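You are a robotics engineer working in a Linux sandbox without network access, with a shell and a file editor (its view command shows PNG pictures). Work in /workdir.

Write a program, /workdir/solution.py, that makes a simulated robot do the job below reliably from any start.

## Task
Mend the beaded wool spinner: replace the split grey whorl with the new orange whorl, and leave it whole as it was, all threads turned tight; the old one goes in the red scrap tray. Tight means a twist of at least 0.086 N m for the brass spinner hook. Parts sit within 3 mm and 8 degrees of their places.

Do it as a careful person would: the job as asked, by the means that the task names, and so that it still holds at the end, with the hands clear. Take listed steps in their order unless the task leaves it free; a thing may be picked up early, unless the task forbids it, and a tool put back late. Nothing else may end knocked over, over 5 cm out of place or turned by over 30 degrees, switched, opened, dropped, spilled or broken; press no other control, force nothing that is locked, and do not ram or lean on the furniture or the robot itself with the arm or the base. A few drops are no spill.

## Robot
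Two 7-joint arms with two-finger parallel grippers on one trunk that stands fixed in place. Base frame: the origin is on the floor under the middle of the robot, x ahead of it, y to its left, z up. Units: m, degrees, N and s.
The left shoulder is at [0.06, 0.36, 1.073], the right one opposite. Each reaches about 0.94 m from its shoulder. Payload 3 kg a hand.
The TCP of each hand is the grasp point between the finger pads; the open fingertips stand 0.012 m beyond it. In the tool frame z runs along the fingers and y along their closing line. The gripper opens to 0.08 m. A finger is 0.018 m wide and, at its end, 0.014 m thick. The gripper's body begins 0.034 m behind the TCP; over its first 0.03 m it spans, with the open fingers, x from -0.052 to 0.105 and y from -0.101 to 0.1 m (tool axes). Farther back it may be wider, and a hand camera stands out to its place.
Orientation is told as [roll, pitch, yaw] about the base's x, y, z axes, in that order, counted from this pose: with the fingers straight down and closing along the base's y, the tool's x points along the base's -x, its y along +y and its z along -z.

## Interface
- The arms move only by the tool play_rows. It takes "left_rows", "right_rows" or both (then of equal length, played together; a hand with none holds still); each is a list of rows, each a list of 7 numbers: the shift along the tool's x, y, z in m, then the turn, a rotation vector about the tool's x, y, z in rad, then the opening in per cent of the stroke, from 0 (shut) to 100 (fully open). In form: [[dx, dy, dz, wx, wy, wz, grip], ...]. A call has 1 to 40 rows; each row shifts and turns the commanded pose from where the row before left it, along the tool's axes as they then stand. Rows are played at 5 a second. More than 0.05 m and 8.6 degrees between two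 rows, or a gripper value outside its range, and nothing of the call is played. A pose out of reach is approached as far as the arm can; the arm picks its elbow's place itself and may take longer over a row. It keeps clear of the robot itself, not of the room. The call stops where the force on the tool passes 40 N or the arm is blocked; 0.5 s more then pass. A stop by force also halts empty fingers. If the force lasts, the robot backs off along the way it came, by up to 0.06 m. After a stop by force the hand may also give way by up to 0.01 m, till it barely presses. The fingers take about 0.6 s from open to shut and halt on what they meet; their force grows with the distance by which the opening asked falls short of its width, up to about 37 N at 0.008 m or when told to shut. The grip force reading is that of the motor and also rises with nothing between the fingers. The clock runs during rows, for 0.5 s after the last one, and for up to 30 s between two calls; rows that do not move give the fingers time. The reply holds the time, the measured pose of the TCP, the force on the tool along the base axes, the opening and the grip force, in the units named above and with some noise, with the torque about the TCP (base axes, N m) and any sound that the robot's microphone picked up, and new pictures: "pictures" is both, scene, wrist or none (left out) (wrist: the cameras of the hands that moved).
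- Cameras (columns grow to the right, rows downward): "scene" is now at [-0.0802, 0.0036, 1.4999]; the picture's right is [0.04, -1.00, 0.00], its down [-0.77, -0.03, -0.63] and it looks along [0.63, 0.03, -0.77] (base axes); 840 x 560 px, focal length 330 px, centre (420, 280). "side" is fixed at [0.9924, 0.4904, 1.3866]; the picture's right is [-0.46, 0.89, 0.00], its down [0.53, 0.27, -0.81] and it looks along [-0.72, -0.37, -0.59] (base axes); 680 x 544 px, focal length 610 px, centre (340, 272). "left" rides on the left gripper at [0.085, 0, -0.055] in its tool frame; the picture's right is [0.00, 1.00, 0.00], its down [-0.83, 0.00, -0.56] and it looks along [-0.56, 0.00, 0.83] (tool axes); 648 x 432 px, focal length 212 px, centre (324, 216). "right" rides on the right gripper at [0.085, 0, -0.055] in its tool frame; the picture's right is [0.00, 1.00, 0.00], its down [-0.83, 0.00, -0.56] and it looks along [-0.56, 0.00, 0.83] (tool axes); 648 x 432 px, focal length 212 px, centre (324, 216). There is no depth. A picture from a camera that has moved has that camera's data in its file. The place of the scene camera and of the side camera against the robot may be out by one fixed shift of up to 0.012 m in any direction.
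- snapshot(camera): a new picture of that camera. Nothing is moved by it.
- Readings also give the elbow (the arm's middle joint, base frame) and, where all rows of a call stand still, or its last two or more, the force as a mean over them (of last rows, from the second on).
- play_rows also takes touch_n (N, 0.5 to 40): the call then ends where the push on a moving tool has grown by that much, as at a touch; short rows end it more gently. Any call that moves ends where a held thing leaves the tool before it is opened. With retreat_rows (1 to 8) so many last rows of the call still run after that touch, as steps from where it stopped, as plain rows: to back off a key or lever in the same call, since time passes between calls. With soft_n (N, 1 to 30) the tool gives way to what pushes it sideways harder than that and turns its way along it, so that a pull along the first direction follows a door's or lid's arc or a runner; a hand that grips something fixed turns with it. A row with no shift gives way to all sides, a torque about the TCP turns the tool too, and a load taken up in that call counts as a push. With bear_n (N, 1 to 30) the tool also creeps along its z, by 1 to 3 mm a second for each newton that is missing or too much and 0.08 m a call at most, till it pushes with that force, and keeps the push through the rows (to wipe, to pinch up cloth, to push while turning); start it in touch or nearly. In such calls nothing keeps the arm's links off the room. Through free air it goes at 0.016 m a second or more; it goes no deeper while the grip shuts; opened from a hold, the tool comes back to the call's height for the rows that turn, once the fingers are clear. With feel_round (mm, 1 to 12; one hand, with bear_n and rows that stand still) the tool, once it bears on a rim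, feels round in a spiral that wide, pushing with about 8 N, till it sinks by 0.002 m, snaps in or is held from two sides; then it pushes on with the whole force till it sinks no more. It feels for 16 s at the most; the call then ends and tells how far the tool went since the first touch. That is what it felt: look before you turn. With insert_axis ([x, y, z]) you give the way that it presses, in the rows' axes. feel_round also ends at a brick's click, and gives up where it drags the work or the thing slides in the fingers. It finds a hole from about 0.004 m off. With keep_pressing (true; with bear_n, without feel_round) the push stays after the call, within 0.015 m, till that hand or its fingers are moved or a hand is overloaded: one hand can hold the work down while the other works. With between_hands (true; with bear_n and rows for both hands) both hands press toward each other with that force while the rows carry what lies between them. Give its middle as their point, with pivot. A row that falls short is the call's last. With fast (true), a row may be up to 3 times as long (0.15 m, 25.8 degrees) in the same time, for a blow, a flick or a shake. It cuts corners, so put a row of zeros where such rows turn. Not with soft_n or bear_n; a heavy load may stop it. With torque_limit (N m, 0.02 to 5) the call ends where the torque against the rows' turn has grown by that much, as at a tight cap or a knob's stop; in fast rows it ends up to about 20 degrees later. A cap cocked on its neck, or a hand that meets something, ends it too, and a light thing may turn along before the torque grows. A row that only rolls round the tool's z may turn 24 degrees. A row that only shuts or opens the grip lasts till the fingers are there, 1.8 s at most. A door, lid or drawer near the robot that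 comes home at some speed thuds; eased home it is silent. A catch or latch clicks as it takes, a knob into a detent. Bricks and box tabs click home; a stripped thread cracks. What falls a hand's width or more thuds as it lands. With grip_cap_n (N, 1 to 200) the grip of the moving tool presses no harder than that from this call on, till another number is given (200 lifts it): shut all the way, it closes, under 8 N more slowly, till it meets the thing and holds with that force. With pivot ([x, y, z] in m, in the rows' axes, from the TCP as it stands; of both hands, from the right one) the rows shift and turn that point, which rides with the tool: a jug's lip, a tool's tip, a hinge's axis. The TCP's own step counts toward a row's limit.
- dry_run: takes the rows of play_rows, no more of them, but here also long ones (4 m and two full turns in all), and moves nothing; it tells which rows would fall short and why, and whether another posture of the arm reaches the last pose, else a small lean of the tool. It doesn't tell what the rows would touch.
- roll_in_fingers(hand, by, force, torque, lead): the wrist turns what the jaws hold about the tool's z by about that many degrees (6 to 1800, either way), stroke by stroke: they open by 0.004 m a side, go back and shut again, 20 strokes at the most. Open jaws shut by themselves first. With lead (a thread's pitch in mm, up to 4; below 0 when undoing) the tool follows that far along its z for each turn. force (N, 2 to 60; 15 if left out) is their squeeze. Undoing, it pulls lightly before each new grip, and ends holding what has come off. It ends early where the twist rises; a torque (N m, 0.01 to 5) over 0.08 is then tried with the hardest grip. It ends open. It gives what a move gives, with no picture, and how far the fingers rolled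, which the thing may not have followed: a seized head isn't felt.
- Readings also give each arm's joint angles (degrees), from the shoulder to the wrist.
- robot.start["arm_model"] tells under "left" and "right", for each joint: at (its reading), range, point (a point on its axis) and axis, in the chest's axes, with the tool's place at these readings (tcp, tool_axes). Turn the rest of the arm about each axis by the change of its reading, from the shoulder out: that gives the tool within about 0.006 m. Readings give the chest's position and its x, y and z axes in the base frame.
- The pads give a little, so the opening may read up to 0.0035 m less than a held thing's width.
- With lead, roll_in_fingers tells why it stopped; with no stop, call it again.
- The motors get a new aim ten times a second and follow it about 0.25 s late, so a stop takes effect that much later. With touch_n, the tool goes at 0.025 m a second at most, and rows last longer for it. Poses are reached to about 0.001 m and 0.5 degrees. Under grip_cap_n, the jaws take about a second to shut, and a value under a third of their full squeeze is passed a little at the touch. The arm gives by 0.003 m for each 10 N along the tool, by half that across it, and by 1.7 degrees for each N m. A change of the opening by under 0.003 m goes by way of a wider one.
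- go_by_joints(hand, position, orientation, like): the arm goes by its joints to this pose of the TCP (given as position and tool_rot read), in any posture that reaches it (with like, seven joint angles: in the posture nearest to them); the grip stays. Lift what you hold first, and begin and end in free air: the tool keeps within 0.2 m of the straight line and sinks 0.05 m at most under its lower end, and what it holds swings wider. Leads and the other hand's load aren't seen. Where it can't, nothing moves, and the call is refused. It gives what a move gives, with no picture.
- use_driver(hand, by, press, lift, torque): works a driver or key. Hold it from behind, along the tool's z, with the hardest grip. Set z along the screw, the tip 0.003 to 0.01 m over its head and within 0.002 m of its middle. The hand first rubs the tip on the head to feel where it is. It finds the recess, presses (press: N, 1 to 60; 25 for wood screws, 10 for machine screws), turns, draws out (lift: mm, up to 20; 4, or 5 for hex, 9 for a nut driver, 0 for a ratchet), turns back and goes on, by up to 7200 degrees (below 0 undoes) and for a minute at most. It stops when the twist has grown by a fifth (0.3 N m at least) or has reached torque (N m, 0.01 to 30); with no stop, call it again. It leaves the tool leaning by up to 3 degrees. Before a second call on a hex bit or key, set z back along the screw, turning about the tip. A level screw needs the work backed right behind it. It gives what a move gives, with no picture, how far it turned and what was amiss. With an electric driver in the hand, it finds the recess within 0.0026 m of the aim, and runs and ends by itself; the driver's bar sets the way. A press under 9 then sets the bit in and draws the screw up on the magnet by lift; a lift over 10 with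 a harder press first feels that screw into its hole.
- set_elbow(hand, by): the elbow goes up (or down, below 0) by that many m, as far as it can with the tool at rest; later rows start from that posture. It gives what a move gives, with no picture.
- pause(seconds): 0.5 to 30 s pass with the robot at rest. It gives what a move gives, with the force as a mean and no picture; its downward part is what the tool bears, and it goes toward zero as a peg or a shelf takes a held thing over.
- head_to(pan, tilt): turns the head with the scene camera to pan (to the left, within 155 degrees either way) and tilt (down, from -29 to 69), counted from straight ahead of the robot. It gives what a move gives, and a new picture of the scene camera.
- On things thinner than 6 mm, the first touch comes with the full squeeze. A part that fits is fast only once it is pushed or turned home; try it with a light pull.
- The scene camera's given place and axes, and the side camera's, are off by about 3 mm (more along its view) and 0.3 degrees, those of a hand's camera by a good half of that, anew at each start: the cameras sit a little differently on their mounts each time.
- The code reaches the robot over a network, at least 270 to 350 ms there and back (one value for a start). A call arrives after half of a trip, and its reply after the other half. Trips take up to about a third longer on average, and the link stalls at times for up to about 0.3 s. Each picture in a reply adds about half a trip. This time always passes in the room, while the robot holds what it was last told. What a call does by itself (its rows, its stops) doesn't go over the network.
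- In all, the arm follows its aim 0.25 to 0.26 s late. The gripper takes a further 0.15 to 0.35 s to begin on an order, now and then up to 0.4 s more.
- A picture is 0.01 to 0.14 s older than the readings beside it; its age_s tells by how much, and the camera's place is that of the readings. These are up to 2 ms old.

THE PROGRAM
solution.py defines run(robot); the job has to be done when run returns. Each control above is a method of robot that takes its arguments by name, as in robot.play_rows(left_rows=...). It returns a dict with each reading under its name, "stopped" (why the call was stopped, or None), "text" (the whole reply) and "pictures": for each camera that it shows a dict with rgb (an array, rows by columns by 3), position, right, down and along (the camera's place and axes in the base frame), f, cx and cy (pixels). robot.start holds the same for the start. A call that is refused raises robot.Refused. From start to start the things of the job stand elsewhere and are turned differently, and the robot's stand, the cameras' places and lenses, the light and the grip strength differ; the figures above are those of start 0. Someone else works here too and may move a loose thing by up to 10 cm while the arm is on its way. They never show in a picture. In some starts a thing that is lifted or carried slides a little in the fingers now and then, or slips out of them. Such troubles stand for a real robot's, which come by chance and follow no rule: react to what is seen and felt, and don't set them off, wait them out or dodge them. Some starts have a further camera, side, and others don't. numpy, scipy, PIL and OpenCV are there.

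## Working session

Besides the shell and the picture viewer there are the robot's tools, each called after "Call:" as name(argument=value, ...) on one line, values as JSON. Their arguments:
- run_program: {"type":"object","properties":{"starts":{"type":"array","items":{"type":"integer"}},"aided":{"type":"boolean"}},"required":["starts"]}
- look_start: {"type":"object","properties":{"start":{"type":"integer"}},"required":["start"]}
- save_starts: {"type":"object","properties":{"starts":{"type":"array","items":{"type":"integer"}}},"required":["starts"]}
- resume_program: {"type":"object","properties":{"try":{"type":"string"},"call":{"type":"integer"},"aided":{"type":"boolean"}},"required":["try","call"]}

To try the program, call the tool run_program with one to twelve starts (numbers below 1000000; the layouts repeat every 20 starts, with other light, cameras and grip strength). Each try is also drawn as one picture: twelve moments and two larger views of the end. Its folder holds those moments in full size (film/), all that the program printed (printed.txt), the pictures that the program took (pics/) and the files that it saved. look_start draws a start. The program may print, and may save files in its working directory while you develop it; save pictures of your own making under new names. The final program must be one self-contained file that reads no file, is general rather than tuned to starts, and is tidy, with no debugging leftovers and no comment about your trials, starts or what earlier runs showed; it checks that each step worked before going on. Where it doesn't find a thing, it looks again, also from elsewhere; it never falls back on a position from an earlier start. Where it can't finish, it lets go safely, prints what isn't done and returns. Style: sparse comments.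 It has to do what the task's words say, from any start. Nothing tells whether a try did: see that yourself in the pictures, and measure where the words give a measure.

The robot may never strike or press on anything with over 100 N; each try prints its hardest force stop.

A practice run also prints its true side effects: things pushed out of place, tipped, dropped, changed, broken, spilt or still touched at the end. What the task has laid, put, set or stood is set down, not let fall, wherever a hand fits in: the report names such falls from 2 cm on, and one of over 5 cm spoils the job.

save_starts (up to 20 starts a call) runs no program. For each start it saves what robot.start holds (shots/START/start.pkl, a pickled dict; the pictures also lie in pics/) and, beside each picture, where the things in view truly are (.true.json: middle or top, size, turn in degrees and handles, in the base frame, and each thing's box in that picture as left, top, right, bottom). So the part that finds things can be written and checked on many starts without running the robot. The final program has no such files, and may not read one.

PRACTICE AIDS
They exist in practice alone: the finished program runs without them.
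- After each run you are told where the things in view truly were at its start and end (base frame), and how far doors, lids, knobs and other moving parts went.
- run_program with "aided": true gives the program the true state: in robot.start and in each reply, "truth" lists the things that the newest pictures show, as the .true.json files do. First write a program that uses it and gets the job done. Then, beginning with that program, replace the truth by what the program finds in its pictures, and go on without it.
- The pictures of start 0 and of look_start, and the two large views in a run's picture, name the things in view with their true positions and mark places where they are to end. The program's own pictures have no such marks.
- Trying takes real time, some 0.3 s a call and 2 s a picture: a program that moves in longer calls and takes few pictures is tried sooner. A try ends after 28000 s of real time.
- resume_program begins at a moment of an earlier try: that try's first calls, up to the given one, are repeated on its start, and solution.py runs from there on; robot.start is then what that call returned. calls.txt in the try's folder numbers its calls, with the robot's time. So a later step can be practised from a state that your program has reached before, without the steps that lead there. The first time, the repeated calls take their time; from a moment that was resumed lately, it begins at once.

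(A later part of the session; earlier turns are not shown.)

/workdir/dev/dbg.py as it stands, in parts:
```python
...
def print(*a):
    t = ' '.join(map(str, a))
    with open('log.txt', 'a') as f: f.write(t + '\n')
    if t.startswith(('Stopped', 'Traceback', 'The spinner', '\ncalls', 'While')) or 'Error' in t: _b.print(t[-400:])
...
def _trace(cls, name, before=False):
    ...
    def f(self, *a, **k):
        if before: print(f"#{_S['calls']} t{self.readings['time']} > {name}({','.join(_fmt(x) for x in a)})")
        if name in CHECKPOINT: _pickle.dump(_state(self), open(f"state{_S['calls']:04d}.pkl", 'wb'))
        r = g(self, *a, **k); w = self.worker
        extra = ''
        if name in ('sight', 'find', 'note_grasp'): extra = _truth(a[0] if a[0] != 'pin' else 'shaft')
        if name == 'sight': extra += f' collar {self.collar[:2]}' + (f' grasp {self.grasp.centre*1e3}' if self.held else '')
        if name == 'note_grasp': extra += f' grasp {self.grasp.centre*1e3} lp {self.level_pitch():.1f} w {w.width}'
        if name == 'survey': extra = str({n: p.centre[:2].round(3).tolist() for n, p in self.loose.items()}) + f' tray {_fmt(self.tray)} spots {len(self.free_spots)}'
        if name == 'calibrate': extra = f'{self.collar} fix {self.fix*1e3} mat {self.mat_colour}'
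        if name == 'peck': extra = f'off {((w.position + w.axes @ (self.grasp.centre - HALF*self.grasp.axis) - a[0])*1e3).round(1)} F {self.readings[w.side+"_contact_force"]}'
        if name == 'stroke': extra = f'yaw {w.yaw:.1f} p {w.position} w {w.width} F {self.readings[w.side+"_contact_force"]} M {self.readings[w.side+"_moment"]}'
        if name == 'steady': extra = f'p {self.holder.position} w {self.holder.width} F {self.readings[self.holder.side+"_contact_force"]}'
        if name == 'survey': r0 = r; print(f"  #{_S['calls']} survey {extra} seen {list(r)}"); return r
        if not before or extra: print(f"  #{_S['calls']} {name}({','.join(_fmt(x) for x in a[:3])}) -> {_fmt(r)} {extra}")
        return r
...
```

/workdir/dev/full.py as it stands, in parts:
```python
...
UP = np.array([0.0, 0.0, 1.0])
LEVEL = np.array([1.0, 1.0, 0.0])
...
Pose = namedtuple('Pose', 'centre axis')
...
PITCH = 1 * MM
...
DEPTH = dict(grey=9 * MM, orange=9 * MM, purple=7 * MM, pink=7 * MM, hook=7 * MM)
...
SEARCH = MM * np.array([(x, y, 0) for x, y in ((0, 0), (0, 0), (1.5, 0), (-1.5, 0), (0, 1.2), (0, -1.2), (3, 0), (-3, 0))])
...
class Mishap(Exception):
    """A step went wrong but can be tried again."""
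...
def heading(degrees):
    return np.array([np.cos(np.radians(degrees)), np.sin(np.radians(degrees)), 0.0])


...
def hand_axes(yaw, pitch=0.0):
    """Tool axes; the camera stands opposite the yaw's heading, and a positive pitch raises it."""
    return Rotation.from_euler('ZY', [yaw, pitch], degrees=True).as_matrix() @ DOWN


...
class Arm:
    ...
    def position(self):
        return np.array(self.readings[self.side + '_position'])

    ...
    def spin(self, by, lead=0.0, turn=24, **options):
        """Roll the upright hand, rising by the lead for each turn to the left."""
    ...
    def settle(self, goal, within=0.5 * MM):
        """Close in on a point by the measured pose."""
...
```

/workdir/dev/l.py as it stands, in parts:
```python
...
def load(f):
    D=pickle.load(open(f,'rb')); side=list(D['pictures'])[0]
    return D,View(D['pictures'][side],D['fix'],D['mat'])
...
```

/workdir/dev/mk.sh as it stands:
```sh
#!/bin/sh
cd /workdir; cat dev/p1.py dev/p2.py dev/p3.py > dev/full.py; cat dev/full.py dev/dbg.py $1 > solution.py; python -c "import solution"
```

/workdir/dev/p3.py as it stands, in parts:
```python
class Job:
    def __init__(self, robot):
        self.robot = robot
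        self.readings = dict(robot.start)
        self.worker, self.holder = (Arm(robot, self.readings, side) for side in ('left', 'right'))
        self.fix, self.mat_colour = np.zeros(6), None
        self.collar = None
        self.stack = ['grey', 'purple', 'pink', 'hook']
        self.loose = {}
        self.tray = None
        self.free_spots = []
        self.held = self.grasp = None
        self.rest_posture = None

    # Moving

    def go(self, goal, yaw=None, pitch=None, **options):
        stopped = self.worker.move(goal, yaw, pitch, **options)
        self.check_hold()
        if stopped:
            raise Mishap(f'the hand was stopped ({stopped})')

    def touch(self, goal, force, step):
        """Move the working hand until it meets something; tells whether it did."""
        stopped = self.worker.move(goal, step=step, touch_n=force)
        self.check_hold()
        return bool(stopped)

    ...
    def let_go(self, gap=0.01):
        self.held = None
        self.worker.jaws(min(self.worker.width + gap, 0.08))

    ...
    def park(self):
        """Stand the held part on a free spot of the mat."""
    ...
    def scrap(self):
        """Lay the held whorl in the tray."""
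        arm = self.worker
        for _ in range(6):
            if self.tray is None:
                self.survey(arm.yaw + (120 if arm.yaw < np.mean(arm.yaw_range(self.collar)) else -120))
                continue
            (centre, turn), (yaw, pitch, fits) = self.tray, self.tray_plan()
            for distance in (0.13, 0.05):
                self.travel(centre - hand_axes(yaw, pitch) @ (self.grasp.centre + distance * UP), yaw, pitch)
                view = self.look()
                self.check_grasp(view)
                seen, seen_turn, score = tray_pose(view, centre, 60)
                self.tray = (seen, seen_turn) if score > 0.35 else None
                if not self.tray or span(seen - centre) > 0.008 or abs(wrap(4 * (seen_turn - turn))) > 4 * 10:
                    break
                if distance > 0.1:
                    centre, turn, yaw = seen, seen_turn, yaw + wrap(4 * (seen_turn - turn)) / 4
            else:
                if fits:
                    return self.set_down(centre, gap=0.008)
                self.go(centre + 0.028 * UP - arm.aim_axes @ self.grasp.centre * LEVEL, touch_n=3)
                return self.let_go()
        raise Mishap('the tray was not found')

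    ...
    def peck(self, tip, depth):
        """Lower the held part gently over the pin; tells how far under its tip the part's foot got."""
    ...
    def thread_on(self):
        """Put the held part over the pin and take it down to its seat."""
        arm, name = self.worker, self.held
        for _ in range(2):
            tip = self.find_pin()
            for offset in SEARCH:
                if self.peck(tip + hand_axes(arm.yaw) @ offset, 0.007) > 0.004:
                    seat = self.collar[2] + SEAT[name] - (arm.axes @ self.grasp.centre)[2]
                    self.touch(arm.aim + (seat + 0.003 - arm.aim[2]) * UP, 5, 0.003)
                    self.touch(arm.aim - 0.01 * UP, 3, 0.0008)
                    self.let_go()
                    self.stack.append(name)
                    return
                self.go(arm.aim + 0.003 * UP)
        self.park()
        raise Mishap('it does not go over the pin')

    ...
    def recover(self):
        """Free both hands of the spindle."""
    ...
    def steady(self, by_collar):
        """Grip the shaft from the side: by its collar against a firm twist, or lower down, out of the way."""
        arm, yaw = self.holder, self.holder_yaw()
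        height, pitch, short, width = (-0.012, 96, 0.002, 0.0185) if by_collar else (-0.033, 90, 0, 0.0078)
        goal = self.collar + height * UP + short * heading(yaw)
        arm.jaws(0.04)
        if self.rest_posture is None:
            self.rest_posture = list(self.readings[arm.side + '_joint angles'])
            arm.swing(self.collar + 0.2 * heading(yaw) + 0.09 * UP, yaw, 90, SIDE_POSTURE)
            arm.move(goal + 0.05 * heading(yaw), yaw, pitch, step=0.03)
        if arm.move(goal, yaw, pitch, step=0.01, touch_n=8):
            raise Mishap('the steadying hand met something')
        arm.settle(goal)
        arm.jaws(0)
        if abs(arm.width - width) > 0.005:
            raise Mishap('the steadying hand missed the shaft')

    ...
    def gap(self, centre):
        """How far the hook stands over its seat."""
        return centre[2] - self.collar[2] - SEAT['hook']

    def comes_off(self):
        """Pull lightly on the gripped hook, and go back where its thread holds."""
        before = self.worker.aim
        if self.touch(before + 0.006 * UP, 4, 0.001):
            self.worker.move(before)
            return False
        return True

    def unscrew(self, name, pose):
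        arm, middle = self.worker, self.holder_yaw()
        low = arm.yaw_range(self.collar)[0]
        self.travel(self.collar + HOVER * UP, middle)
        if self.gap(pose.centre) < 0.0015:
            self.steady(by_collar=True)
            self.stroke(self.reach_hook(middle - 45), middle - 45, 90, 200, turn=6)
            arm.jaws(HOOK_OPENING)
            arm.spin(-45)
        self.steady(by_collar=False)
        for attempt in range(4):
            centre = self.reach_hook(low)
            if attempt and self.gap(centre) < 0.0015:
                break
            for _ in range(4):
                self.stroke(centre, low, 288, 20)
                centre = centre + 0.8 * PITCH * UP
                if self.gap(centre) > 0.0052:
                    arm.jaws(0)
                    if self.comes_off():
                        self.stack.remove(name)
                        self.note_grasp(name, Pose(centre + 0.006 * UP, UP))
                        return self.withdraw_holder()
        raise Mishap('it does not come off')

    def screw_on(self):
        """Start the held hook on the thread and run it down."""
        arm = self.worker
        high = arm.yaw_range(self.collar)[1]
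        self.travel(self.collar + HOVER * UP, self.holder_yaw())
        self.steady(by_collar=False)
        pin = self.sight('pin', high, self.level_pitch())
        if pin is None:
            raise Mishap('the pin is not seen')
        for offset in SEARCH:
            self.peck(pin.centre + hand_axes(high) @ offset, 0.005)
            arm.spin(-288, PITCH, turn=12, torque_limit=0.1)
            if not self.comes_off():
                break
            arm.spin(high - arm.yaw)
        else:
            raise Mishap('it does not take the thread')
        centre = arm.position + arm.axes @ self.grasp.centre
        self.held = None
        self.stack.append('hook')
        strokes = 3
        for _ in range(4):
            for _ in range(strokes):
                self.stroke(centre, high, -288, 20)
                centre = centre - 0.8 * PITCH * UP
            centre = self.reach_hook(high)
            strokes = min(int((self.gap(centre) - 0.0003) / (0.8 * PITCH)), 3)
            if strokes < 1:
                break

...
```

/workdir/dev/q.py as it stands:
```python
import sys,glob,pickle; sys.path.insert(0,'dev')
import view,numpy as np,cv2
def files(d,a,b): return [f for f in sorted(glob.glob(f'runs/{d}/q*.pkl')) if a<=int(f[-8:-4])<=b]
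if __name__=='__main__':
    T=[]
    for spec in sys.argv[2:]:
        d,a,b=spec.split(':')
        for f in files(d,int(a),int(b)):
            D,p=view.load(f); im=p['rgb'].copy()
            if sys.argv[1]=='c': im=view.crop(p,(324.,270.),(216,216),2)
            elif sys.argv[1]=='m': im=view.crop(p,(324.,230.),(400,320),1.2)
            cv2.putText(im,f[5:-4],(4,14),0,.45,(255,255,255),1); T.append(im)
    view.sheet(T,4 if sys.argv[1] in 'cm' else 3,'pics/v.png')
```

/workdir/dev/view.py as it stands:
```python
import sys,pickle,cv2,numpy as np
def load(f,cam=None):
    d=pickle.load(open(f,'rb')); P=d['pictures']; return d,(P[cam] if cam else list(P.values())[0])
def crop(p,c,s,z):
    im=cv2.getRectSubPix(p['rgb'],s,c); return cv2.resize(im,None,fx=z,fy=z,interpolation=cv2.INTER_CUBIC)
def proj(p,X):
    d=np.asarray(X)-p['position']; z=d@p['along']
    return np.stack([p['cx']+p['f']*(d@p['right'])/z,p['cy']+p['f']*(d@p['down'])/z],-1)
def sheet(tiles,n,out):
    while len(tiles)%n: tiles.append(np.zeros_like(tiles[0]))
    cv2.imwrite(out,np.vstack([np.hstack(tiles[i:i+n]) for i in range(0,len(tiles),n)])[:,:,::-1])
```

```bash
cd /workdir; grep -B4 -A2 "comes_off() -> True" runs/020_start40/log.txt runs/020_start58/log.txt -h | cut -c1-200; python - <<'EOF'
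import glob,pickle,re
for d,n in [('020_start40',116),('020_start52',131),('020_start58',124)]:
    D=pickle.load(open(f'runs/{d}/q{n:04d}.pkl','rb')); side=list(D['pictures'])[0]
    print(D['readings'][side+'_position'],[t['centre'] for t in D['truth'] if 'hook' in t['name']])
EOF
python dev/q.py c 020_start40:116:124 020_start52:131:131 020_start58:124:124 020_start52:252:252 020_start52:327:327 020_start52:415:415 020_start52:368:368
```

```text
  #99 stroke([0.5312 0.1106 0.9157],-219.7991,288) -> None yaw 68.2 p [0.5312 0.1102 0.9249] w 0.0171 F [1.0, 0.2, -2.0] M [0.0, -0.04, 0.02]
  #104 stroke([0.5312 0.1106 0.9165],-219.7991,288) -> None yaw 68.2 p [0.5313 0.1106 0.9249] w 0.0172 F [1.1, 0.0, -0.7] M [-0.01, -0.05, 0.02]
  #107 comes_off() -> False 
  #113 stroke([0.5312 0.1106 0.9173],-219.7991,288) -> None yaw 68.2 p [0.5311 0.1104 0.9247] w 0.017 F [-0.6, -0.6, -0.5] M [-0.01, -0.04, 0.04]
  #115 comes_off() -> True 
  !! #116 hook moved [0.531 0.111 0.923] -> [0.531 0.111 0.935] tilt 1
  #116 note_grasp(hook,P([0.5312 0.1106 0.9241] [0. 0.])) -> None [hook [0.531, 0.111, 0.935] y96.0 t1] grasp [-2.7289  0.      7.6024] lp -0.3 w 0.0165
--
  #109 comes_off() -> False 
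  #114 stroke([ 0.746  -0.0451  0.9178],-77.3490,288) -> None yaw 210.7 p [ 0.7465 -0.045   0.9262] w 0.0172 F [0.4, -0.4, 1.2] M [-0.02, -0.02, 0.02]
  #117 comes_off() -> False 
  #121 stroke([ 0.746  -0.0451  0.9186],-77.3490,288) -> None yaw 210.7 p [ 0.7461 -0.0451  0.9256] w 0.0173 F [0.4, -0.9, 0.1] M [-0.04, 0.01, 0.01]
  #123 comes_off() -> True 
  !! #124 hook moved [ 0.746 -0.045  0.924] -> [ 0.746 -0.046  0.935] tilt 0
  #124 note_grasp(hook,P([ 0.746  -0.0451  0.9254] [0. 0.])) -> None [hook [0.746, -0.046, 0.935] y143.0 t0] grasp [-3.3065  0.      6.0919] lp 0.1 w 0.0168
[0.531, 0.1104, 0.9318] [[0.531, 0.111, 0.935]]
[0.6376, -0.065, 0.9312] [[0.637, -0.065, 0.933]]
[0.746, -0.0462, 0.9316] [[0.746, -0.046, 0.935]]
```

View /workdir/pics/v.png

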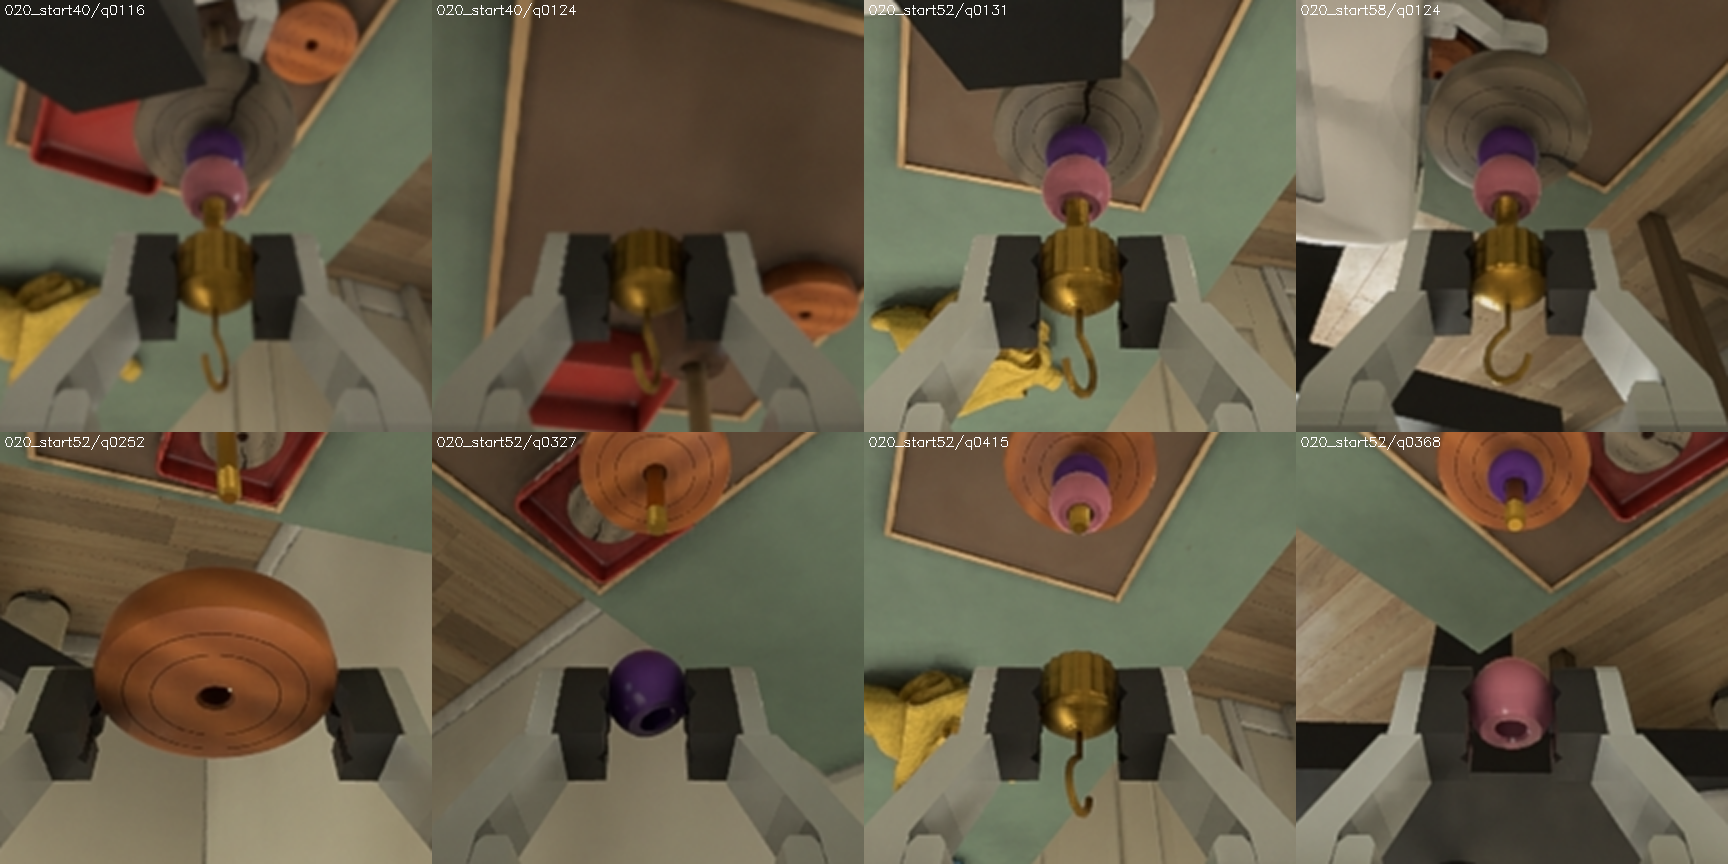

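```bash
cd /workdir; python - <<'EOF'
import glob,pickle,re
for d,n in [('020_start40',116),('020_start52',131),('020_start58',124),('020_start40',430),('020_start52',445)]:
    D=pickle.load(open(f'runs/{d}/q{n:04d}.pkl','rb')); side=list(D['pictures'])[0]
    print([(t['name'][:6],t['centre'][2]) for t in D['truth'] if 'centre' in t and ('spinner' in t['name'])],D['readings']['left_position'],D['readings']['right_position'])
EOF
grep -h "steady()\|comes_off\|note_grasp(hook" runs/020_start40/log.txt | cut -c1-150
```

```text
[('purple', 0.885), ('pink s', 0.899), ('brass ', 0.935), ('spinne', 0.831)] [0.531, 0.1104, 0.9318] [0.5313, 0.1111, 0.8302]
[('purple', 0.884), ('pink s', 0.898), ('brass ', 0.933), ('spinne', 0.83)] [0.6376, -0.065, 0.9312] [0.6372, -0.0658, 0.83]
[('purple', 0.887), ('pink s', 0.901), ('brass ', 0.935), ('spinne', 0.833)] [0.747, -0.0458, 0.8332] [0.746, -0.0462, 0.9316]
[('purple', 0.885), ('pink s', 0.899), ('brass ', 0.923), ('spinne', 0.831)] [0.5287, 0.1019, 0.9589] [0.5306, 0.1111, 0.8306]
[('purple', 0.885), ('pink s', 0.899), ('brass ', 0.924), ('spinne', 0.832)] [0.6323, -0.0741, 0.9582] [0.6363, -0.0656, 0.832]
  #36 steady() -> None p [0.531  0.1094 0.8514] w 0.0183 F [0.2, 0.0, -0.2]
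  #54 steady() -> None p [0.5312 0.1112 0.8294] w 0.0078 F [-0.2, 0.0, 0.8]
  #107 comes_off() -> False 
  #115 comes_off() -> True 
  #116 note_grasp(hook,P([0.5312 0.1106 0.9241] [0. 0.])) -> None [hook [0.531, 0.111, 0.935] y96.0 t1] grasp [-2.7289  0.      7.6024] lp -0.3 w 0.01
  #381 note_grasp(hook,P([0.4991 0.0127 0.7546] [0. 0.])) -> None [hook [0.499, 0.013, 0.763] y88.0 t0] grasp [-0.6841 -0.      7.2403] lp 0.1 w 0.017
  #394 steady() -> None p [0.531  0.1117 0.8295] w 0.0081 F [-0.1, 0.0, 0.3]
  #408 comes_off() -> False 
  #468 steady() -> None p [0.5306 0.1098 0.8507] w 0.0188 F [-0.7, 0.4, -0.1]
```

```bash
cd /workdir; cat > dev/ed.py <<'EOF'
class F:
    def __init__(s,p): s.p=p; s.s=open(p).read()
    def rep(s,a,b,n=1):
        assert s.s.count(a)==n,(a,s.s.count(a)); s.s=s.s.replace(a,b)
    def between(s,a,b,new):
        i=s.s.index(a); j=s.s.index(b,i+1) if b else len(s.s); s.s=s.s[:i]+new+s.s[j:]
    def save(s): open(s.p,'w').write(s.s)
EOF
python - <<'EOF'
import sys; sys.path.insert(0,'dev')
from ed import F
f=F('dev/p3.py')
f.between("    def comes_off(","    def unscrew(",'''    def comes_off(self):
        """Pull lightly on the gripped hook; where its thread holds, let go and put the shaft back down."""
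        arm = self.worker
        pressing = max(self.readings[arm.side + '_contact_force'][2], 0)
        if not self.touch(arm.aim + 0.007 * UP, 4 + pressing, 0.001):
            return True
        self.let_go()
        self.holder.settle(self.hold)
        return False

''')
f.rep("Pose(centre + 0.006 * UP, UP)","Pose(arm.position - DEPTH[name] * UP, UP)")
f.rep("""        height, pitch, short, width = (-0.012, 96, 0.002, 0.0185) if by_collar else (-0.033, 90, 0, 0.0078)
        goal = self.collar + height * UP + short * heading(yaw)
""","""        height, pitch, width = (-0.012, 96, 0.0185) if by_collar else (-0.033, 90, 0.0078)
        self.hold = goal = self.collar + height * UP
""")
f.rep("        self.rest_posture = None\n\n    # Moving","        self.hold = self.rest_posture = None\n\n    # Moving")
f.between("        for offset in SEARCH:\n            self.peck(pin.centre","        self.stack.append('hook')",'''        for offset in SEARCH[1:]:
            self.peck(pin.centre + hand_axes(high) @ offset, 0.005)
            arm.spin(-288, PITCH, turn=12, torque_limit=0.1)
            centre = arm.position + arm.axes @ self.grasp.centre
            if not self.comes_off():
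                break
            arm.spin(high - arm.yaw)
        else:
            self.recover()
            self.park()
            raise Mishap('it does not take the thread')
''')
f.rep("(self.gap(centre) - 0.0003)","(self.gap(centre) - 0.0005)")
f.rep("""                self.go(centre + 0.028 * UP - arm.aim_axes @ self.grasp.centre * LEVEL, touch_n=3)
""","""                self.touch(centre + 0.0255 * UP - arm.aim_axes @ self.grasp.centre * LEVEL, 2, 0.002)
""")
f.save()
f=F('dev/dbg.py')
f.rep("        if name == 'steady':","        if name == 'comes_off': extra = f'z {w.position[2]} holder {self.holder.position} F {self.readings[w.side+\"_contact_force\"]}'\n        if name == 'steady':")
f.save()
EOF
sh dev/mk.sh
```

```text
(no output)
```

Call:
run_program(starts=[43,46,48,49,50,51,55,57,59,64,65,74], aided=true)

```text
start 43: the program ran to its end; ended at 907 s after 493 calls; force stops 0; side effects: none; picture: runs/021_start43/film.png
truly, at the start (base frame, m): new orange whorl middle [0.507, -0.026, 0.755], turned 162.0 degrees; purple spinner bead middle [0.567, 0.006, 0.884], turned -135.0 degrees; pink spinner bead middle [0.567, 0.006, 0.898], turned -135.0 degrees; brass spinner hook middle [0.567, 0.006, 0.92], turned -135.0 degrees; split grey whorl middle [0.567, 0.006, 0.87], turned -135.0 degrees; red scrap tray inside top [0.66, 0.057, 0.752], turned -135.0 degrees; spinner shaft middle [0.567, 0.006, 0.83], turned -135.0 degrees; brown mending board middle [0.571, 0.009, 0.766], turned -135.0 degrees
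truly, at the end (base frame, m): new orange whorl middle [0.565, 0.006, 0.87], turned 158.0 degrees; purple spinner bead middle [0.565, 0.005, 0.884], turned -56.0 degrees; pink spinner bead middle [0.565, 0.005, 0.898], turned 93.0 degrees; brass spinner hook middle [0.565, 0.005, 0.92], turned 88.0 degrees; split grey whorl middle [0.657, 0.056, 0.759], turned -143.0 degrees; red scrap tray inside top [0.658, 0.056, 0.752], turned -135.0 degrees; spinner shaft middle [0.565, 0.005, 0.83], turned -137.0 degrees; red scrap tray middle [0.658, 0.056, 0.759], turned -135.0 degrees; brown mending board middle [0.569, 0.009, 0.766], turned -135.0 degrees; yellow beaded t-shirt middle [0.848, 0.273, 0.762], its own corners (two of the hem, then the upper outer ends) [[0.776, 0.28, 0.756], [0.801, 0.301, 0.741], [0.83, 0.25, 0.741], [0.883, 0.384, 0.741]], the middle of its top edge [0.884, 0.259, 0.744], 23% lying open
The spinner is mended.

calls 493 pics 94 sim 906.4 real 1080

start 46: the program ran to its end; ended at 755 s after 459 calls; force stops 0; side effects: none; picture: runs/021_start46/film.png
truly, at the start (base frame, m): new orange whorl middle [0.484, 0.012, 0.755], turned -71.0 degrees; purple spinner bead middle [0.567, 0.006, 0.884], turned -135.0 degrees; pink spinner bead middle [0.567, 0.006, 0.898], turned -135.0 degrees; brass spinner hook middle [0.567, 0.006, 0.92], turned -135.0 degrees; split grey whorl middle [0.567, 0.006, 0.87], turned -135.0 degrees; red scrap tray inside top [0.637, 0.061, 0.754], turned 94.0 degrees; spinner shaft middle [0.567, 0.006, 0.83], turned -135.0 degrees; red scrap tray middle [0.637, 0.061, 0.761], turned 94.0 degrees; brown mending board middle [0.571, 0.009, 0.766], turned -135.0 degrees
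truly, at the end (base frame, m): new orange whorl middle [0.568, 0.008, 0.87], turned -70.0 degrees; purple spinner bead middle [0.568, 0.008, 0.884], turned 140.0 degrees; pink spinner bead middle [0.568, 0.008, 0.898], turned -176.0 degrees; brass spinner hook middle [0.568, 0.008, 0.925], turned 140.0 degrees; split grey whorl middle [0.64, 0.065, 0.761], turned 179.0 degrees; red scrap tray inside top [0.639, 0.064, 0.754], turned 95.0 degrees; spinner shaft middle [0.569, 0.009, 0.83], turned -133.0 degrees; brown mending board middle [0.573, 0.013, 0.766], turned -135.0 degrees; red scrap tray middle [0.638, 0.064, 0.76], turned 95.0 degrees; yellow beaded t-shirt middle [0.848, 0.273, 0.762], its own corners (two of the hem, then the upper outer ends) [[0.776, 0.28, 0.756], [0.801, 0.301, 0.741], [0.83, 0.25, 0.741], [0.883, 0.384, 0.741]], the middle of its top edge [0.884, 0.259, 0.744], 23% lying open
Stopped: it is no longer in the fingers. Not done: screw on the hook; tighten the hook; stand the spinner upright; see that the grey whorl lies in the tray.

calls 458 pics 80 sim 754.7 real 776

start 48: the program ran to its end; ended at 1246 s after 708 calls; force stops 0; side effects: none; picture: runs/021_start48/film.png
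truly, at the start (base frame, m): new orange whorl middle [0.548, -0.005, 0.755], turned 150.0 degrees; purple spinner bead middle [0.602, -0.03, 0.884], turned -135.0 degrees; pink spinner bead middle [0.602, -0.03, 0.898], turned -135.0 degrees; brass spinner hook middle [0.602, -0.03, 0.92], turned -135.0 degrees; split grey whorl middle [0.602, -0.03, 0.87], turned -135.0 degrees; red scrap tray inside top [0.668, 0.034, 0.752], turned -41.0 degrees; spinner shaft middle [0.602, -0.03, 0.83], turned -135.0 degrees
truly, at the end (base frame, m): new orange whorl middle [0.603, -0.033, 0.87], turned 145.0 degrees; purple spinner bead middle [0.603, -0.033, 0.884], turned -117.0 degrees; pink spinner bead middle [0.603, -0.033, 0.898], turned 152.0 degrees; brass spinner hook middle [0.603, -0.033, 0.92], turned -140.0 degrees; split grey whorl middle [0.668, 0.033, 0.759], turned -95.0 degrees; red scrap tray inside top [0.667, 0.033, 0.752], turned -39.0 degrees; spinner shaft middle [0.603, -0.033, 0.83], turned -138.0 degrees; brown mending board middle [0.606, -0.029, 0.766], turned -134.0 degrees; red scrap tray middle [0.667, 0.033, 0.759], turned -39.0 degrees
The spinner is mended.

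calls 708 pics 179 sim 1245.5 real 1288

start 49: the program ran to its end; ended at 991 s after 530 calls; force stops 0; side effects: none; picture: runs/021_start49/film.png
truly, at the start (base frame, m): new orange whorl middle [0.623, -0.1, 0.756], turned -88.0 degrees; purple spinner bead middle [0.602, -0.03, 0.884], turned -135.0 degrees; pink spinner bead middle [0.602, -0.03, 0.898], turned -135.0 degrees; brass spinner hook middle [0.602, -0.03, 0.92], turned -135.0 degrees; split grey whorl middle [0.602, -0.03, 0.87], turned -135.0 degrees; red scrap tray inside top [0.696, 0.021, 0.752], turned -135.0 degrees; spinner shaft middle [0.602, -0.03, 0.83], turned -135.0 degrees
truly, at the end (base frame, m): new orange whorl middle [0.605, -0.03, 0.87], turned -88.0 degrees; purple spinner bead middle [0.604, -0.03, 0.884], turned 158.0 degrees; pink spinner bead middle [0.604, -0.031, 0.898], turned 157.0 degrees; brass spinner hook middle [0.605, -0.03, 0.92], turned 149.0 degrees; split grey whorl middle [0.695, 0.021, 0.759], turned -59.0 degrees; red scrap tray inside top [0.698, 0.021, 0.752], turned -135.0 degrees; spinner shaft middle [0.605, -0.03, 0.83], turned -141.0 degrees; red scrap tray middle [0.698, 0.021, 0.759], turned -135.0 degrees; brown mending board middle [0.608, -0.026, 0.766], turned -135.0 degrees; yellow beaded t-shirt middle [0.883, 0.237, 0.762], its own corners (two of the hem, then the upper outer ends) [[0.811, 0.245, 0.756], [0.836, 0.265, 0.741], [0.865, 0.215, 0.741], [0.918, 0.348, 0.741]], the middle of its top edge [0.919, 0.224, 0.744], 23% lying open
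The spinner is mended.

calls 530 pics 96 sim 990.4 real 1131

start 50: the program ran to its end; ended at 931 s after 498 calls; force stops 0; side effects: none; picture: runs/021_start50/film.png
truly, at the start (base frame, m): new orange whorl middle [0.595, 0.012, 0.756], turned -175.0 degrees; purple spinner bead middle [0.602, 0.112, 0.884], turned -135.0 degrees; pink spinner bead middle [0.602, 0.112, 0.898], turned -135.0 degrees; brass spinner hook middle [0.602, 0.112, 0.92], turned -135.0 degrees; split grey whorl middle [0.602, 0.112, 0.87], turned -135.0 degrees; red scrap tray inside top [0.696, 0.163, 0.752], turned -135.0 degrees; spinner shaft middle [0.602, 0.112, 0.83], turned -135.0 degrees
truly, at the end (base frame, m): new orange whorl middle [0.601, 0.11, 0.87], turned -174.0 degrees; purple spinner bead middle [0.601, 0.11, 0.884], turned -128.0 degrees; pink spinner bead middle [0.601, 0.11, 0.898], turned -55.0 degrees; brass spinner hook middle [0.601, 0.11, 0.92], turned 88.0 degrees; split grey whorl middle [0.693, 0.163, 0.759], turned -136.0 degrees; red scrap tray inside top [0.695, 0.161, 0.752], turned -135.0 degrees; spinner shaft middle [0.602, 0.11, 0.83], turned -131.0 degrees; red scrap tray middle [0.695, 0.161, 0.759], turned -135.0 degrees; brown mending board middle [0.605, 0.114, 0.766], turned -135.0 degrees; yellow beaded t-shirt middle [0.883, 0.379, 0.762], its own corners (two of the hem, then the upper outer ends) [[0.811, 0.386, 0.756], [0.836, 0.407, 0.741], [0.865, 0.356, 0.741], [0.918, 0.49, 0.741]], the middle of its top edge [0.919, 0.366, 0.744], 23% lying open
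The spinner is mended.

calls 498 pics 94 sim 930.6 real 1035

start 51: the program ran to its end; ended at 989 s after 521 calls; force stops 0; side effects: none; picture: runs/021_start51/film.png
truly, at the start (base frame, m): new orange whorl middle [0.618, 0.049, 0.755], turned 35.0 degrees; purple spinner bead middle [0.602, 0.112, 0.884], turned -135.0 degrees; pink spinner bead middle [0.602, 0.112, 0.898], turned -135.0 degrees; brass spinner hook middle [0.602, 0.112, 0.92], turned -135.0 degrees; split grey whorl middle [0.602, 0.112, 0.87], turned -135.0 degrees; red scrap tray inside top [0.666, 0.171, 0.752], turned 55.0 degrees; spinner shaft middle [0.602, 0.112, 0.83], turned -135.0 degrees; red scrap tray middle [0.666, 0.171, 0.759], turned 55.0 degrees; brown mending board middle [0.606, 0.115, 0.766], turned -135.0 degrees
truly, at the end (base frame, m): new orange whorl middle [0.604, 0.118, 0.87], turned 35.0 degrees; purple spinner bead middle [0.604, 0.118, 0.884], turned -81.0 degrees; pink spinner bead middle [0.604, 0.118, 0.898], turned -179.0 degrees; brass spinner hook middle [0.604, 0.117, 0.92], turned 63.0 degrees; split grey whorl middle [0.667, 0.177, 0.759], turned -155.0 degrees; red scrap tray inside top [0.669, 0.177, 0.752], turned 54.0 degrees; spinner shaft middle [0.604, 0.117, 0.83], turned -136.0 degrees; red scrap tray middle [0.669, 0.177, 0.759], turned 54.0 degrees; brown mending board middle [0.608, 0.12, 0.766], turned -136.0 degrees; yellow beaded t-shirt middle [0.883, 0.379, 0.762], its own corners (two of the hem, then the upper outer ends) [[0.811, 0.386, 0.756], [0.836, 0.407, 0.741], [0.865, 0.356, 0.741], [0.918, 0.49, 0.741]], the middle of its top edge [0.919, 0.366, 0.744], 23% lying open
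The spinner is mended.

calls 521 pics 107 sim 988.2 real 1059

start 55: the program ran to its end; ended at 720 s after 384 calls; force stops 0; side effects: none; picture: runs/021_start55/film.png
truly, at the start (base frame, m): new orange whorl middle [0.45, 0.039, 0.755], turned -4.0 degrees; purple spinner bead middle [0.567, 0.076, 0.884], turned -135.0 degrees; pink spinner bead middle [0.567, 0.076, 0.898], turned -135.0 degrees; brass spinner hook middle [0.567, 0.076, 0.92], turned -135.0 degrees; split grey whorl middle [0.567, 0.076, 0.87], turned -135.0 degrees; red scrap tray inside top [0.648, 0.107, 0.752], turned 50.0 degrees; spinner shaft middle [0.567, 0.076, 0.83], turned -135.0 degrees; brown mending board middle [0.571, 0.08, 0.766], turned -135.0 degrees; red scrap tray middle [0.648, 0.107, 0.759], turned 50.0 degrees
truly, at the end (base frame, m): new orange whorl middle [0.45, 0.039, 0.755], turned -4.0 degrees; purple spinner bead middle [0.567, 0.076, 0.884], turned -126.0 degrees; pink spinner bead middle [0.601, 0.158, 0.755], turned -163.0 degrees; brass spinner hook middle [0.499, 0.065, 0.757], turned 46.0 degrees; split grey whorl middle [0.568, 0.076, 0.87], turned -128.0 degrees; red scrap tray inside top [0.649, 0.107, 0.752], turned 49.0 degrees; spinner shaft middle [0.567, 0.076, 0.83], turned -128.0 degrees; red scrap tray middle [0.649, 0.107, 0.759], turned 49.0 degrees; brown mending board middle [0.571, 0.08, 0.766], turned -135.0 degrees; yellow beaded t-shirt middle [0.848, 0.344, 0.762], its own corners (two of the hem, then the upper outer ends) [[0.776, 0.351, 0.756], [0.801, 0.371, 0.741], [0.83, 0.321, 0.741], [0.883, 0.454, 0.741]], the middle of its top edge [0.884, 0.33, 0.744], 23% lying open
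Stopped: could not take off the pink bead. Not done: take off the pink bead; take off the purple bead; lay the grey whorl in the tray; put on the new orange whorl; put on the purple bead; put on the pink bead; screw on the hook; tighten the hook; stand the spinner upright; see that the grey whorl lies in the tray.
While clearing the hands: there is no free spot for it

calls 384 pics 114 sim 720.1 real 827

start 57: the program ran to its end; ended at 1017 s after 567 calls; force stops 0; side effects: none; picture: runs/021_start57/film.png
truly, at the start (base frame, m): new orange whorl middle [0.549, 0.021, 0.755], turned 120.0 degrees; purple spinner bead middle [0.638, 0.076, 0.884], turned -135.0 degrees; pink spinner bead middle [0.638, 0.076, 0.898], turned -135.0 degrees; brass spinner hook middle [0.638, 0.076, 0.92], turned -135.0 degrees; split grey whorl middle [0.638, 0.076, 0.87], turned -135.0 degrees; red scrap tray inside top [0.731, 0.127, 0.752], turned -135.0 degrees; spinner shaft middle [0.638, 0.076, 0.83], turned -135.0 degrees; red scrap tray middle [0.731, 0.127, 0.759], turned -135.0 degrees; brown mending board middle [0.641, 0.08, 0.766], turned -135.0 degrees
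truly, at the end (base frame, m): new orange whorl middle [0.639, 0.079, 0.87], turned 119.0 degrees; purple spinner bead middle [0.639, 0.078, 0.884], turned -143.0 degrees; pink spinner bead middle [0.639, 0.079, 0.898], turned 94.0 degrees; brass spinner hook middle [0.639, 0.078, 0.92], turned 90.0 degrees; split grey whorl middle [0.73, 0.129, 0.759], turned -52.0 degrees; red scrap tray inside top [0.733, 0.129, 0.752], turned -135.0 degrees; spinner shaft middle [0.639, 0.079, 0.83], turned -135.0 degrees; red scrap tray middle [0.733, 0.129, 0.759], turned -135.0 degrees; brown mending board middle [0.643, 0.082, 0.766], turned -135.0 degrees; yellow beaded t-shirt middle [0.919, 0.344, 0.762], its own corners (two of the hem, then the upper outer ends) [[0.847, 0.351, 0.756], [0.871, 0.371, 0.741], [0.901, 0.321, 0.741], [0.954, 0.454, 0.741]], the middle of its top edge [0.955, 0.33, 0.744], 23% lying open
The spinner is mended.

calls 567 pics 98 sim 1015.8 real 1143

start 59: the program ran to its end; ended at 663 s after 360 calls; force stops 0; side effects: none; picture: runs/021_start59/film.png
truly, at the start (base frame, m): new orange whorl middle [0.645, -0.164, 0.747], turned -82.0 degrees; purple spinner bead middle [0.638, 0.006, 0.884], turned -135.0 degrees; pink spinner bead middle [0.638, 0.006, 0.898], turned -135.0 degrees; brass spinner hook middle [0.638, 0.006, 0.92], turned -135.0 degrees; split grey whorl middle [0.638, 0.006, 0.87], turned -135.0 degrees; red scrap tray inside top [0.674, 0.094, 0.752], turned 125.0 degrees; spinner shaft middle [0.638, 0.006, 0.83], turned -135.0 degrees; red scrap tray middle [0.674, 0.094, 0.759], turned 125.0 degrees; brown mending board middle [0.641, 0.009, 0.766], turned -135.0 degrees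; yellow beaded t-shirt middle [0.919, 0.273, 0.762], its own corners (two of the hem, then the upper outer ends) [[0.847, 0.28, 0.756], [0.871, 0.301, 0.741], [0.901, 0.25, 0.741], [0.954, 0.384, 0.741]], the middle of its top edge [0.955, 0.26, 0.744], 23% lying open
truly, at the end (base frame, m): new orange whorl middle [0.645, -0.164, 0.747], turned -82.0 degrees; purple spinner bead middle [0.75, 0.039, 0.755], turned -167.0 degrees; pink spinner bead middle [0.557, -0.059, 0.755], turned 178.0 degrees; brass spinner hook middle [0.598, -0.094, 0.763], turned 90.0 degrees; split grey whorl middle [0.674, 0.094, 0.759], turned 146.0 degrees; red scrap tray inside top [0.674, 0.094, 0.752], turned 125.0 degrees; spinner shaft middle [0.638, 0.006, 0.83], turned -136.0 degrees; brown mending board middle [0.642, 0.009, 0.766], turned -135.0 degrees; red scrap tray middle [0.674, 0.094, 0.759], turned 125.0 degrees
Stopped: could not put on the new orange whorl. Not done: put on the new orange whorl; put on the purple bead; put on the pink bead; screw on the hook; tighten the hook; stand the spinner upright; see that the grey whorl lies in the tray.

calls 360 pics 82 sim 662.9 real 596

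start 64: the program ran to its end; ended at 918 s after 495 calls; force stops 0; side effects: none; picture: runs/021_start64/film.png
truly, at the start (base frame, m): new orange whorl middle [0.557, -0.097, 0.756], turned -91.0 degrees; purple spinner bead middle [0.567, 0.006, 0.884], turned -135.0 degrees; pink spinner bead middle [0.567, 0.006, 0.898], turned -135.0 degrees; brass spinner hook middle [0.567, 0.006, 0.92], turned -135.0 degrees; split grey whorl middle [0.567, 0.006, 0.87], turned -135.0 degrees; red scrap tray inside top [0.66, 0.057, 0.752], turned -135.0 degrees; spinner shaft middle [0.567, 0.006, 0.83], turned -135.0 degrees; brown mending board middle [0.571, 0.009, 0.766], turned -135.0 degrees; red scrap tray middle [0.66, 0.057, 0.759], turned -135.0 degrees; yellow beaded t-shirt middle [0.848, 0.273, 0.762], its own corners (two of the hem, then the upper outer ends) [[0.776, 0.28, 0.756], [0.801, 0.301, 0.741], [0.83, 0.25, 0.741], [0.883, 0.384, 0.741]], the middle of its top edge [0.884, 0.259, 0.744], 23% lying open
truly, at the end (base frame, m): new orange whorl middle [0.571, 0.011, 0.87], turned -90.0 degrees; purple spinner bead middle [0.571, 0.011, 0.884], turned 95.0 degrees; pink spinner bead middle [0.571, 0.01, 0.898], turned 123.0 degrees; brass spinner hook middle [0.571, 0.011, 0.92], turned 93.0 degrees; split grey whorl middle [0.666, 0.061, 0.759], turned -115.0 degrees; red scrap tray inside top [0.665, 0.062, 0.752], turned -136.0 degrees; spinner shaft middle [0.571, 0.011, 0.83], turned -136.0 degrees; red scrap tray middle [0.665, 0.062, 0.759], turned -136.0 degrees; brown mending board middle [0.574, 0.014, 0.766], turned -136.0 degrees; yellow beaded t-shirt middle [0.848, 0.273, 0.762], its own corners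 (two of the hem, then the upper outer ends) [[0.776, 0.28, 0.756], [0.801, 0.301, 0.741], [0.83, 0.25, 0.741], [0.883, 0.384, 0.741]], the middle of its top edge [0.884, 0.259, 0.744], 23% lying open
The spinner is mended.

calls 495 pics 94 sim 917.3 real 1045

start 65: the program ran to its end; ended at 915 s after 515 calls; force stops 0; side effects: none; picture: runs/021_start65/film.png
truly, at the start (base frame, m): new orange whorl middle [0.588, 0.118, 0.756], turned 13.0 degrees; purple spinner bead middle [0.602, 0.041, 0.884], turned -135.0 degrees; pink spinner bead middle [0.602, 0.041, 0.898], turned -135.0 degrees; brass spinner hook middle [0.602, 0.041, 0.92], turned -135.0 degrees; split grey whorl middle [0.602, 0.041, 0.87], turned -135.0 degrees; red scrap tray inside top [0.696, 0.092, 0.752], turned -135.0 degrees; spinner shaft middle [0.602, 0.041, 0.83], turned -135.0 degrees; red scrap tray middle [0.696, 0.092, 0.759], turned -135.0 degrees; brown mending board middle [0.606, 0.045, 0.766], turned -135.0 degrees
truly, at the end (base frame, m): new orange whorl middle [0.599, 0.039, 0.87], turned 4.0 degrees; purple spinner bead middle [0.599, 0.039, 0.884], turned 138.0 degrees; pink spinner bead middle [0.599, 0.039, 0.898], turned 169.0 degrees; brass spinner hook middle [0.599, 0.039, 0.92], turned 102.0 degrees; split grey whorl middle [0.691, 0.089, 0.759], turned -62.0 degrees; red scrap tray inside top [0.695, 0.09, 0.752], turned -135.0 degrees; spinner shaft middle [0.6, 0.039, 0.83], turned -137.0 degrees; brown mending board middle [0.605, 0.043, 0.766], turned -135.0 degrees; red scrap tray middle [0.695, 0.09, 0.759], turned -135.0 degrees
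The spinner is mended.

calls 515 pics 100 sim 914.5 real 1027

start 74: the program ran to its end; ended at 1219 s after 741 calls; force stops 0; side effects: none; picture: runs/021_start74/film.png
truly, at the start (base frame, m): new orange whorl middle [0.509, 0.037, 0.755], turned 31.0 degrees; purple spinner bead middle [0.602, 0.041, 0.884], turned -135.0 degrees; pink spinner bead middle [0.602, 0.041, 0.898], turned -135.0 degrees; brass spinner hook middle [0.602, 0.041, 0.92], turned -135.0 degrees; split grey whorl middle [0.602, 0.041, 0.87], turned -135.0 degrees; red scrap tray inside top [0.696, 0.092, 0.752], turned -135.0 degrees; spinner shaft middle [0.602, 0.041, 0.83], turned -135.0 degrees; red scrap tray middle [0.696, 0.092, 0.759], turned -135.0 degrees; brown mending board middle [0.606, 0.045, 0.766], turned -135.0 degrees
truly, at the end (base frame, m): new orange whorl middle [0.6, 0.041, 0.87], turned 107.0 degrees; purple spinner bead middle [0.6, 0.041, 0.884], turned 142.0 degrees; pink spinner bead middle [0.599, 0.041, 0.898], turned 171.0 degrees; brass spinner hook middle [0.598, 0.041, 0.92], turned 103.0 degrees; split grey whorl middle [0.693, 0.091, 0.759], turned -62.0 degrees; red scrap tray inside top [0.696, 0.092, 0.752], turned -135.0 degrees; spinner shaft middle [0.601, 0.041, 0.83], turned -131.0 degrees; red scrap tray middle [0.696, 0.092, 0.759], turned -135.0 degrees; brown mending board middle [0.606, 0.045, 0.766], turned -135.0 degrees; yellow beaded t-shirt middle [0.883, 0.308, 0.762], its own corners (two of the hem, then the upper outer ends) [[0.811, 0.315, 0.756], [0.836, 0.336, 0.741], [0.865, 0.285, 0.741], [0.918, 0.419, 0.741]], the middle of its top edge [0.919, 0.295, 0.744], 23% lying open
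The spinner is mended.

calls 741 pics 103 sim 1218.6 real 1320
```

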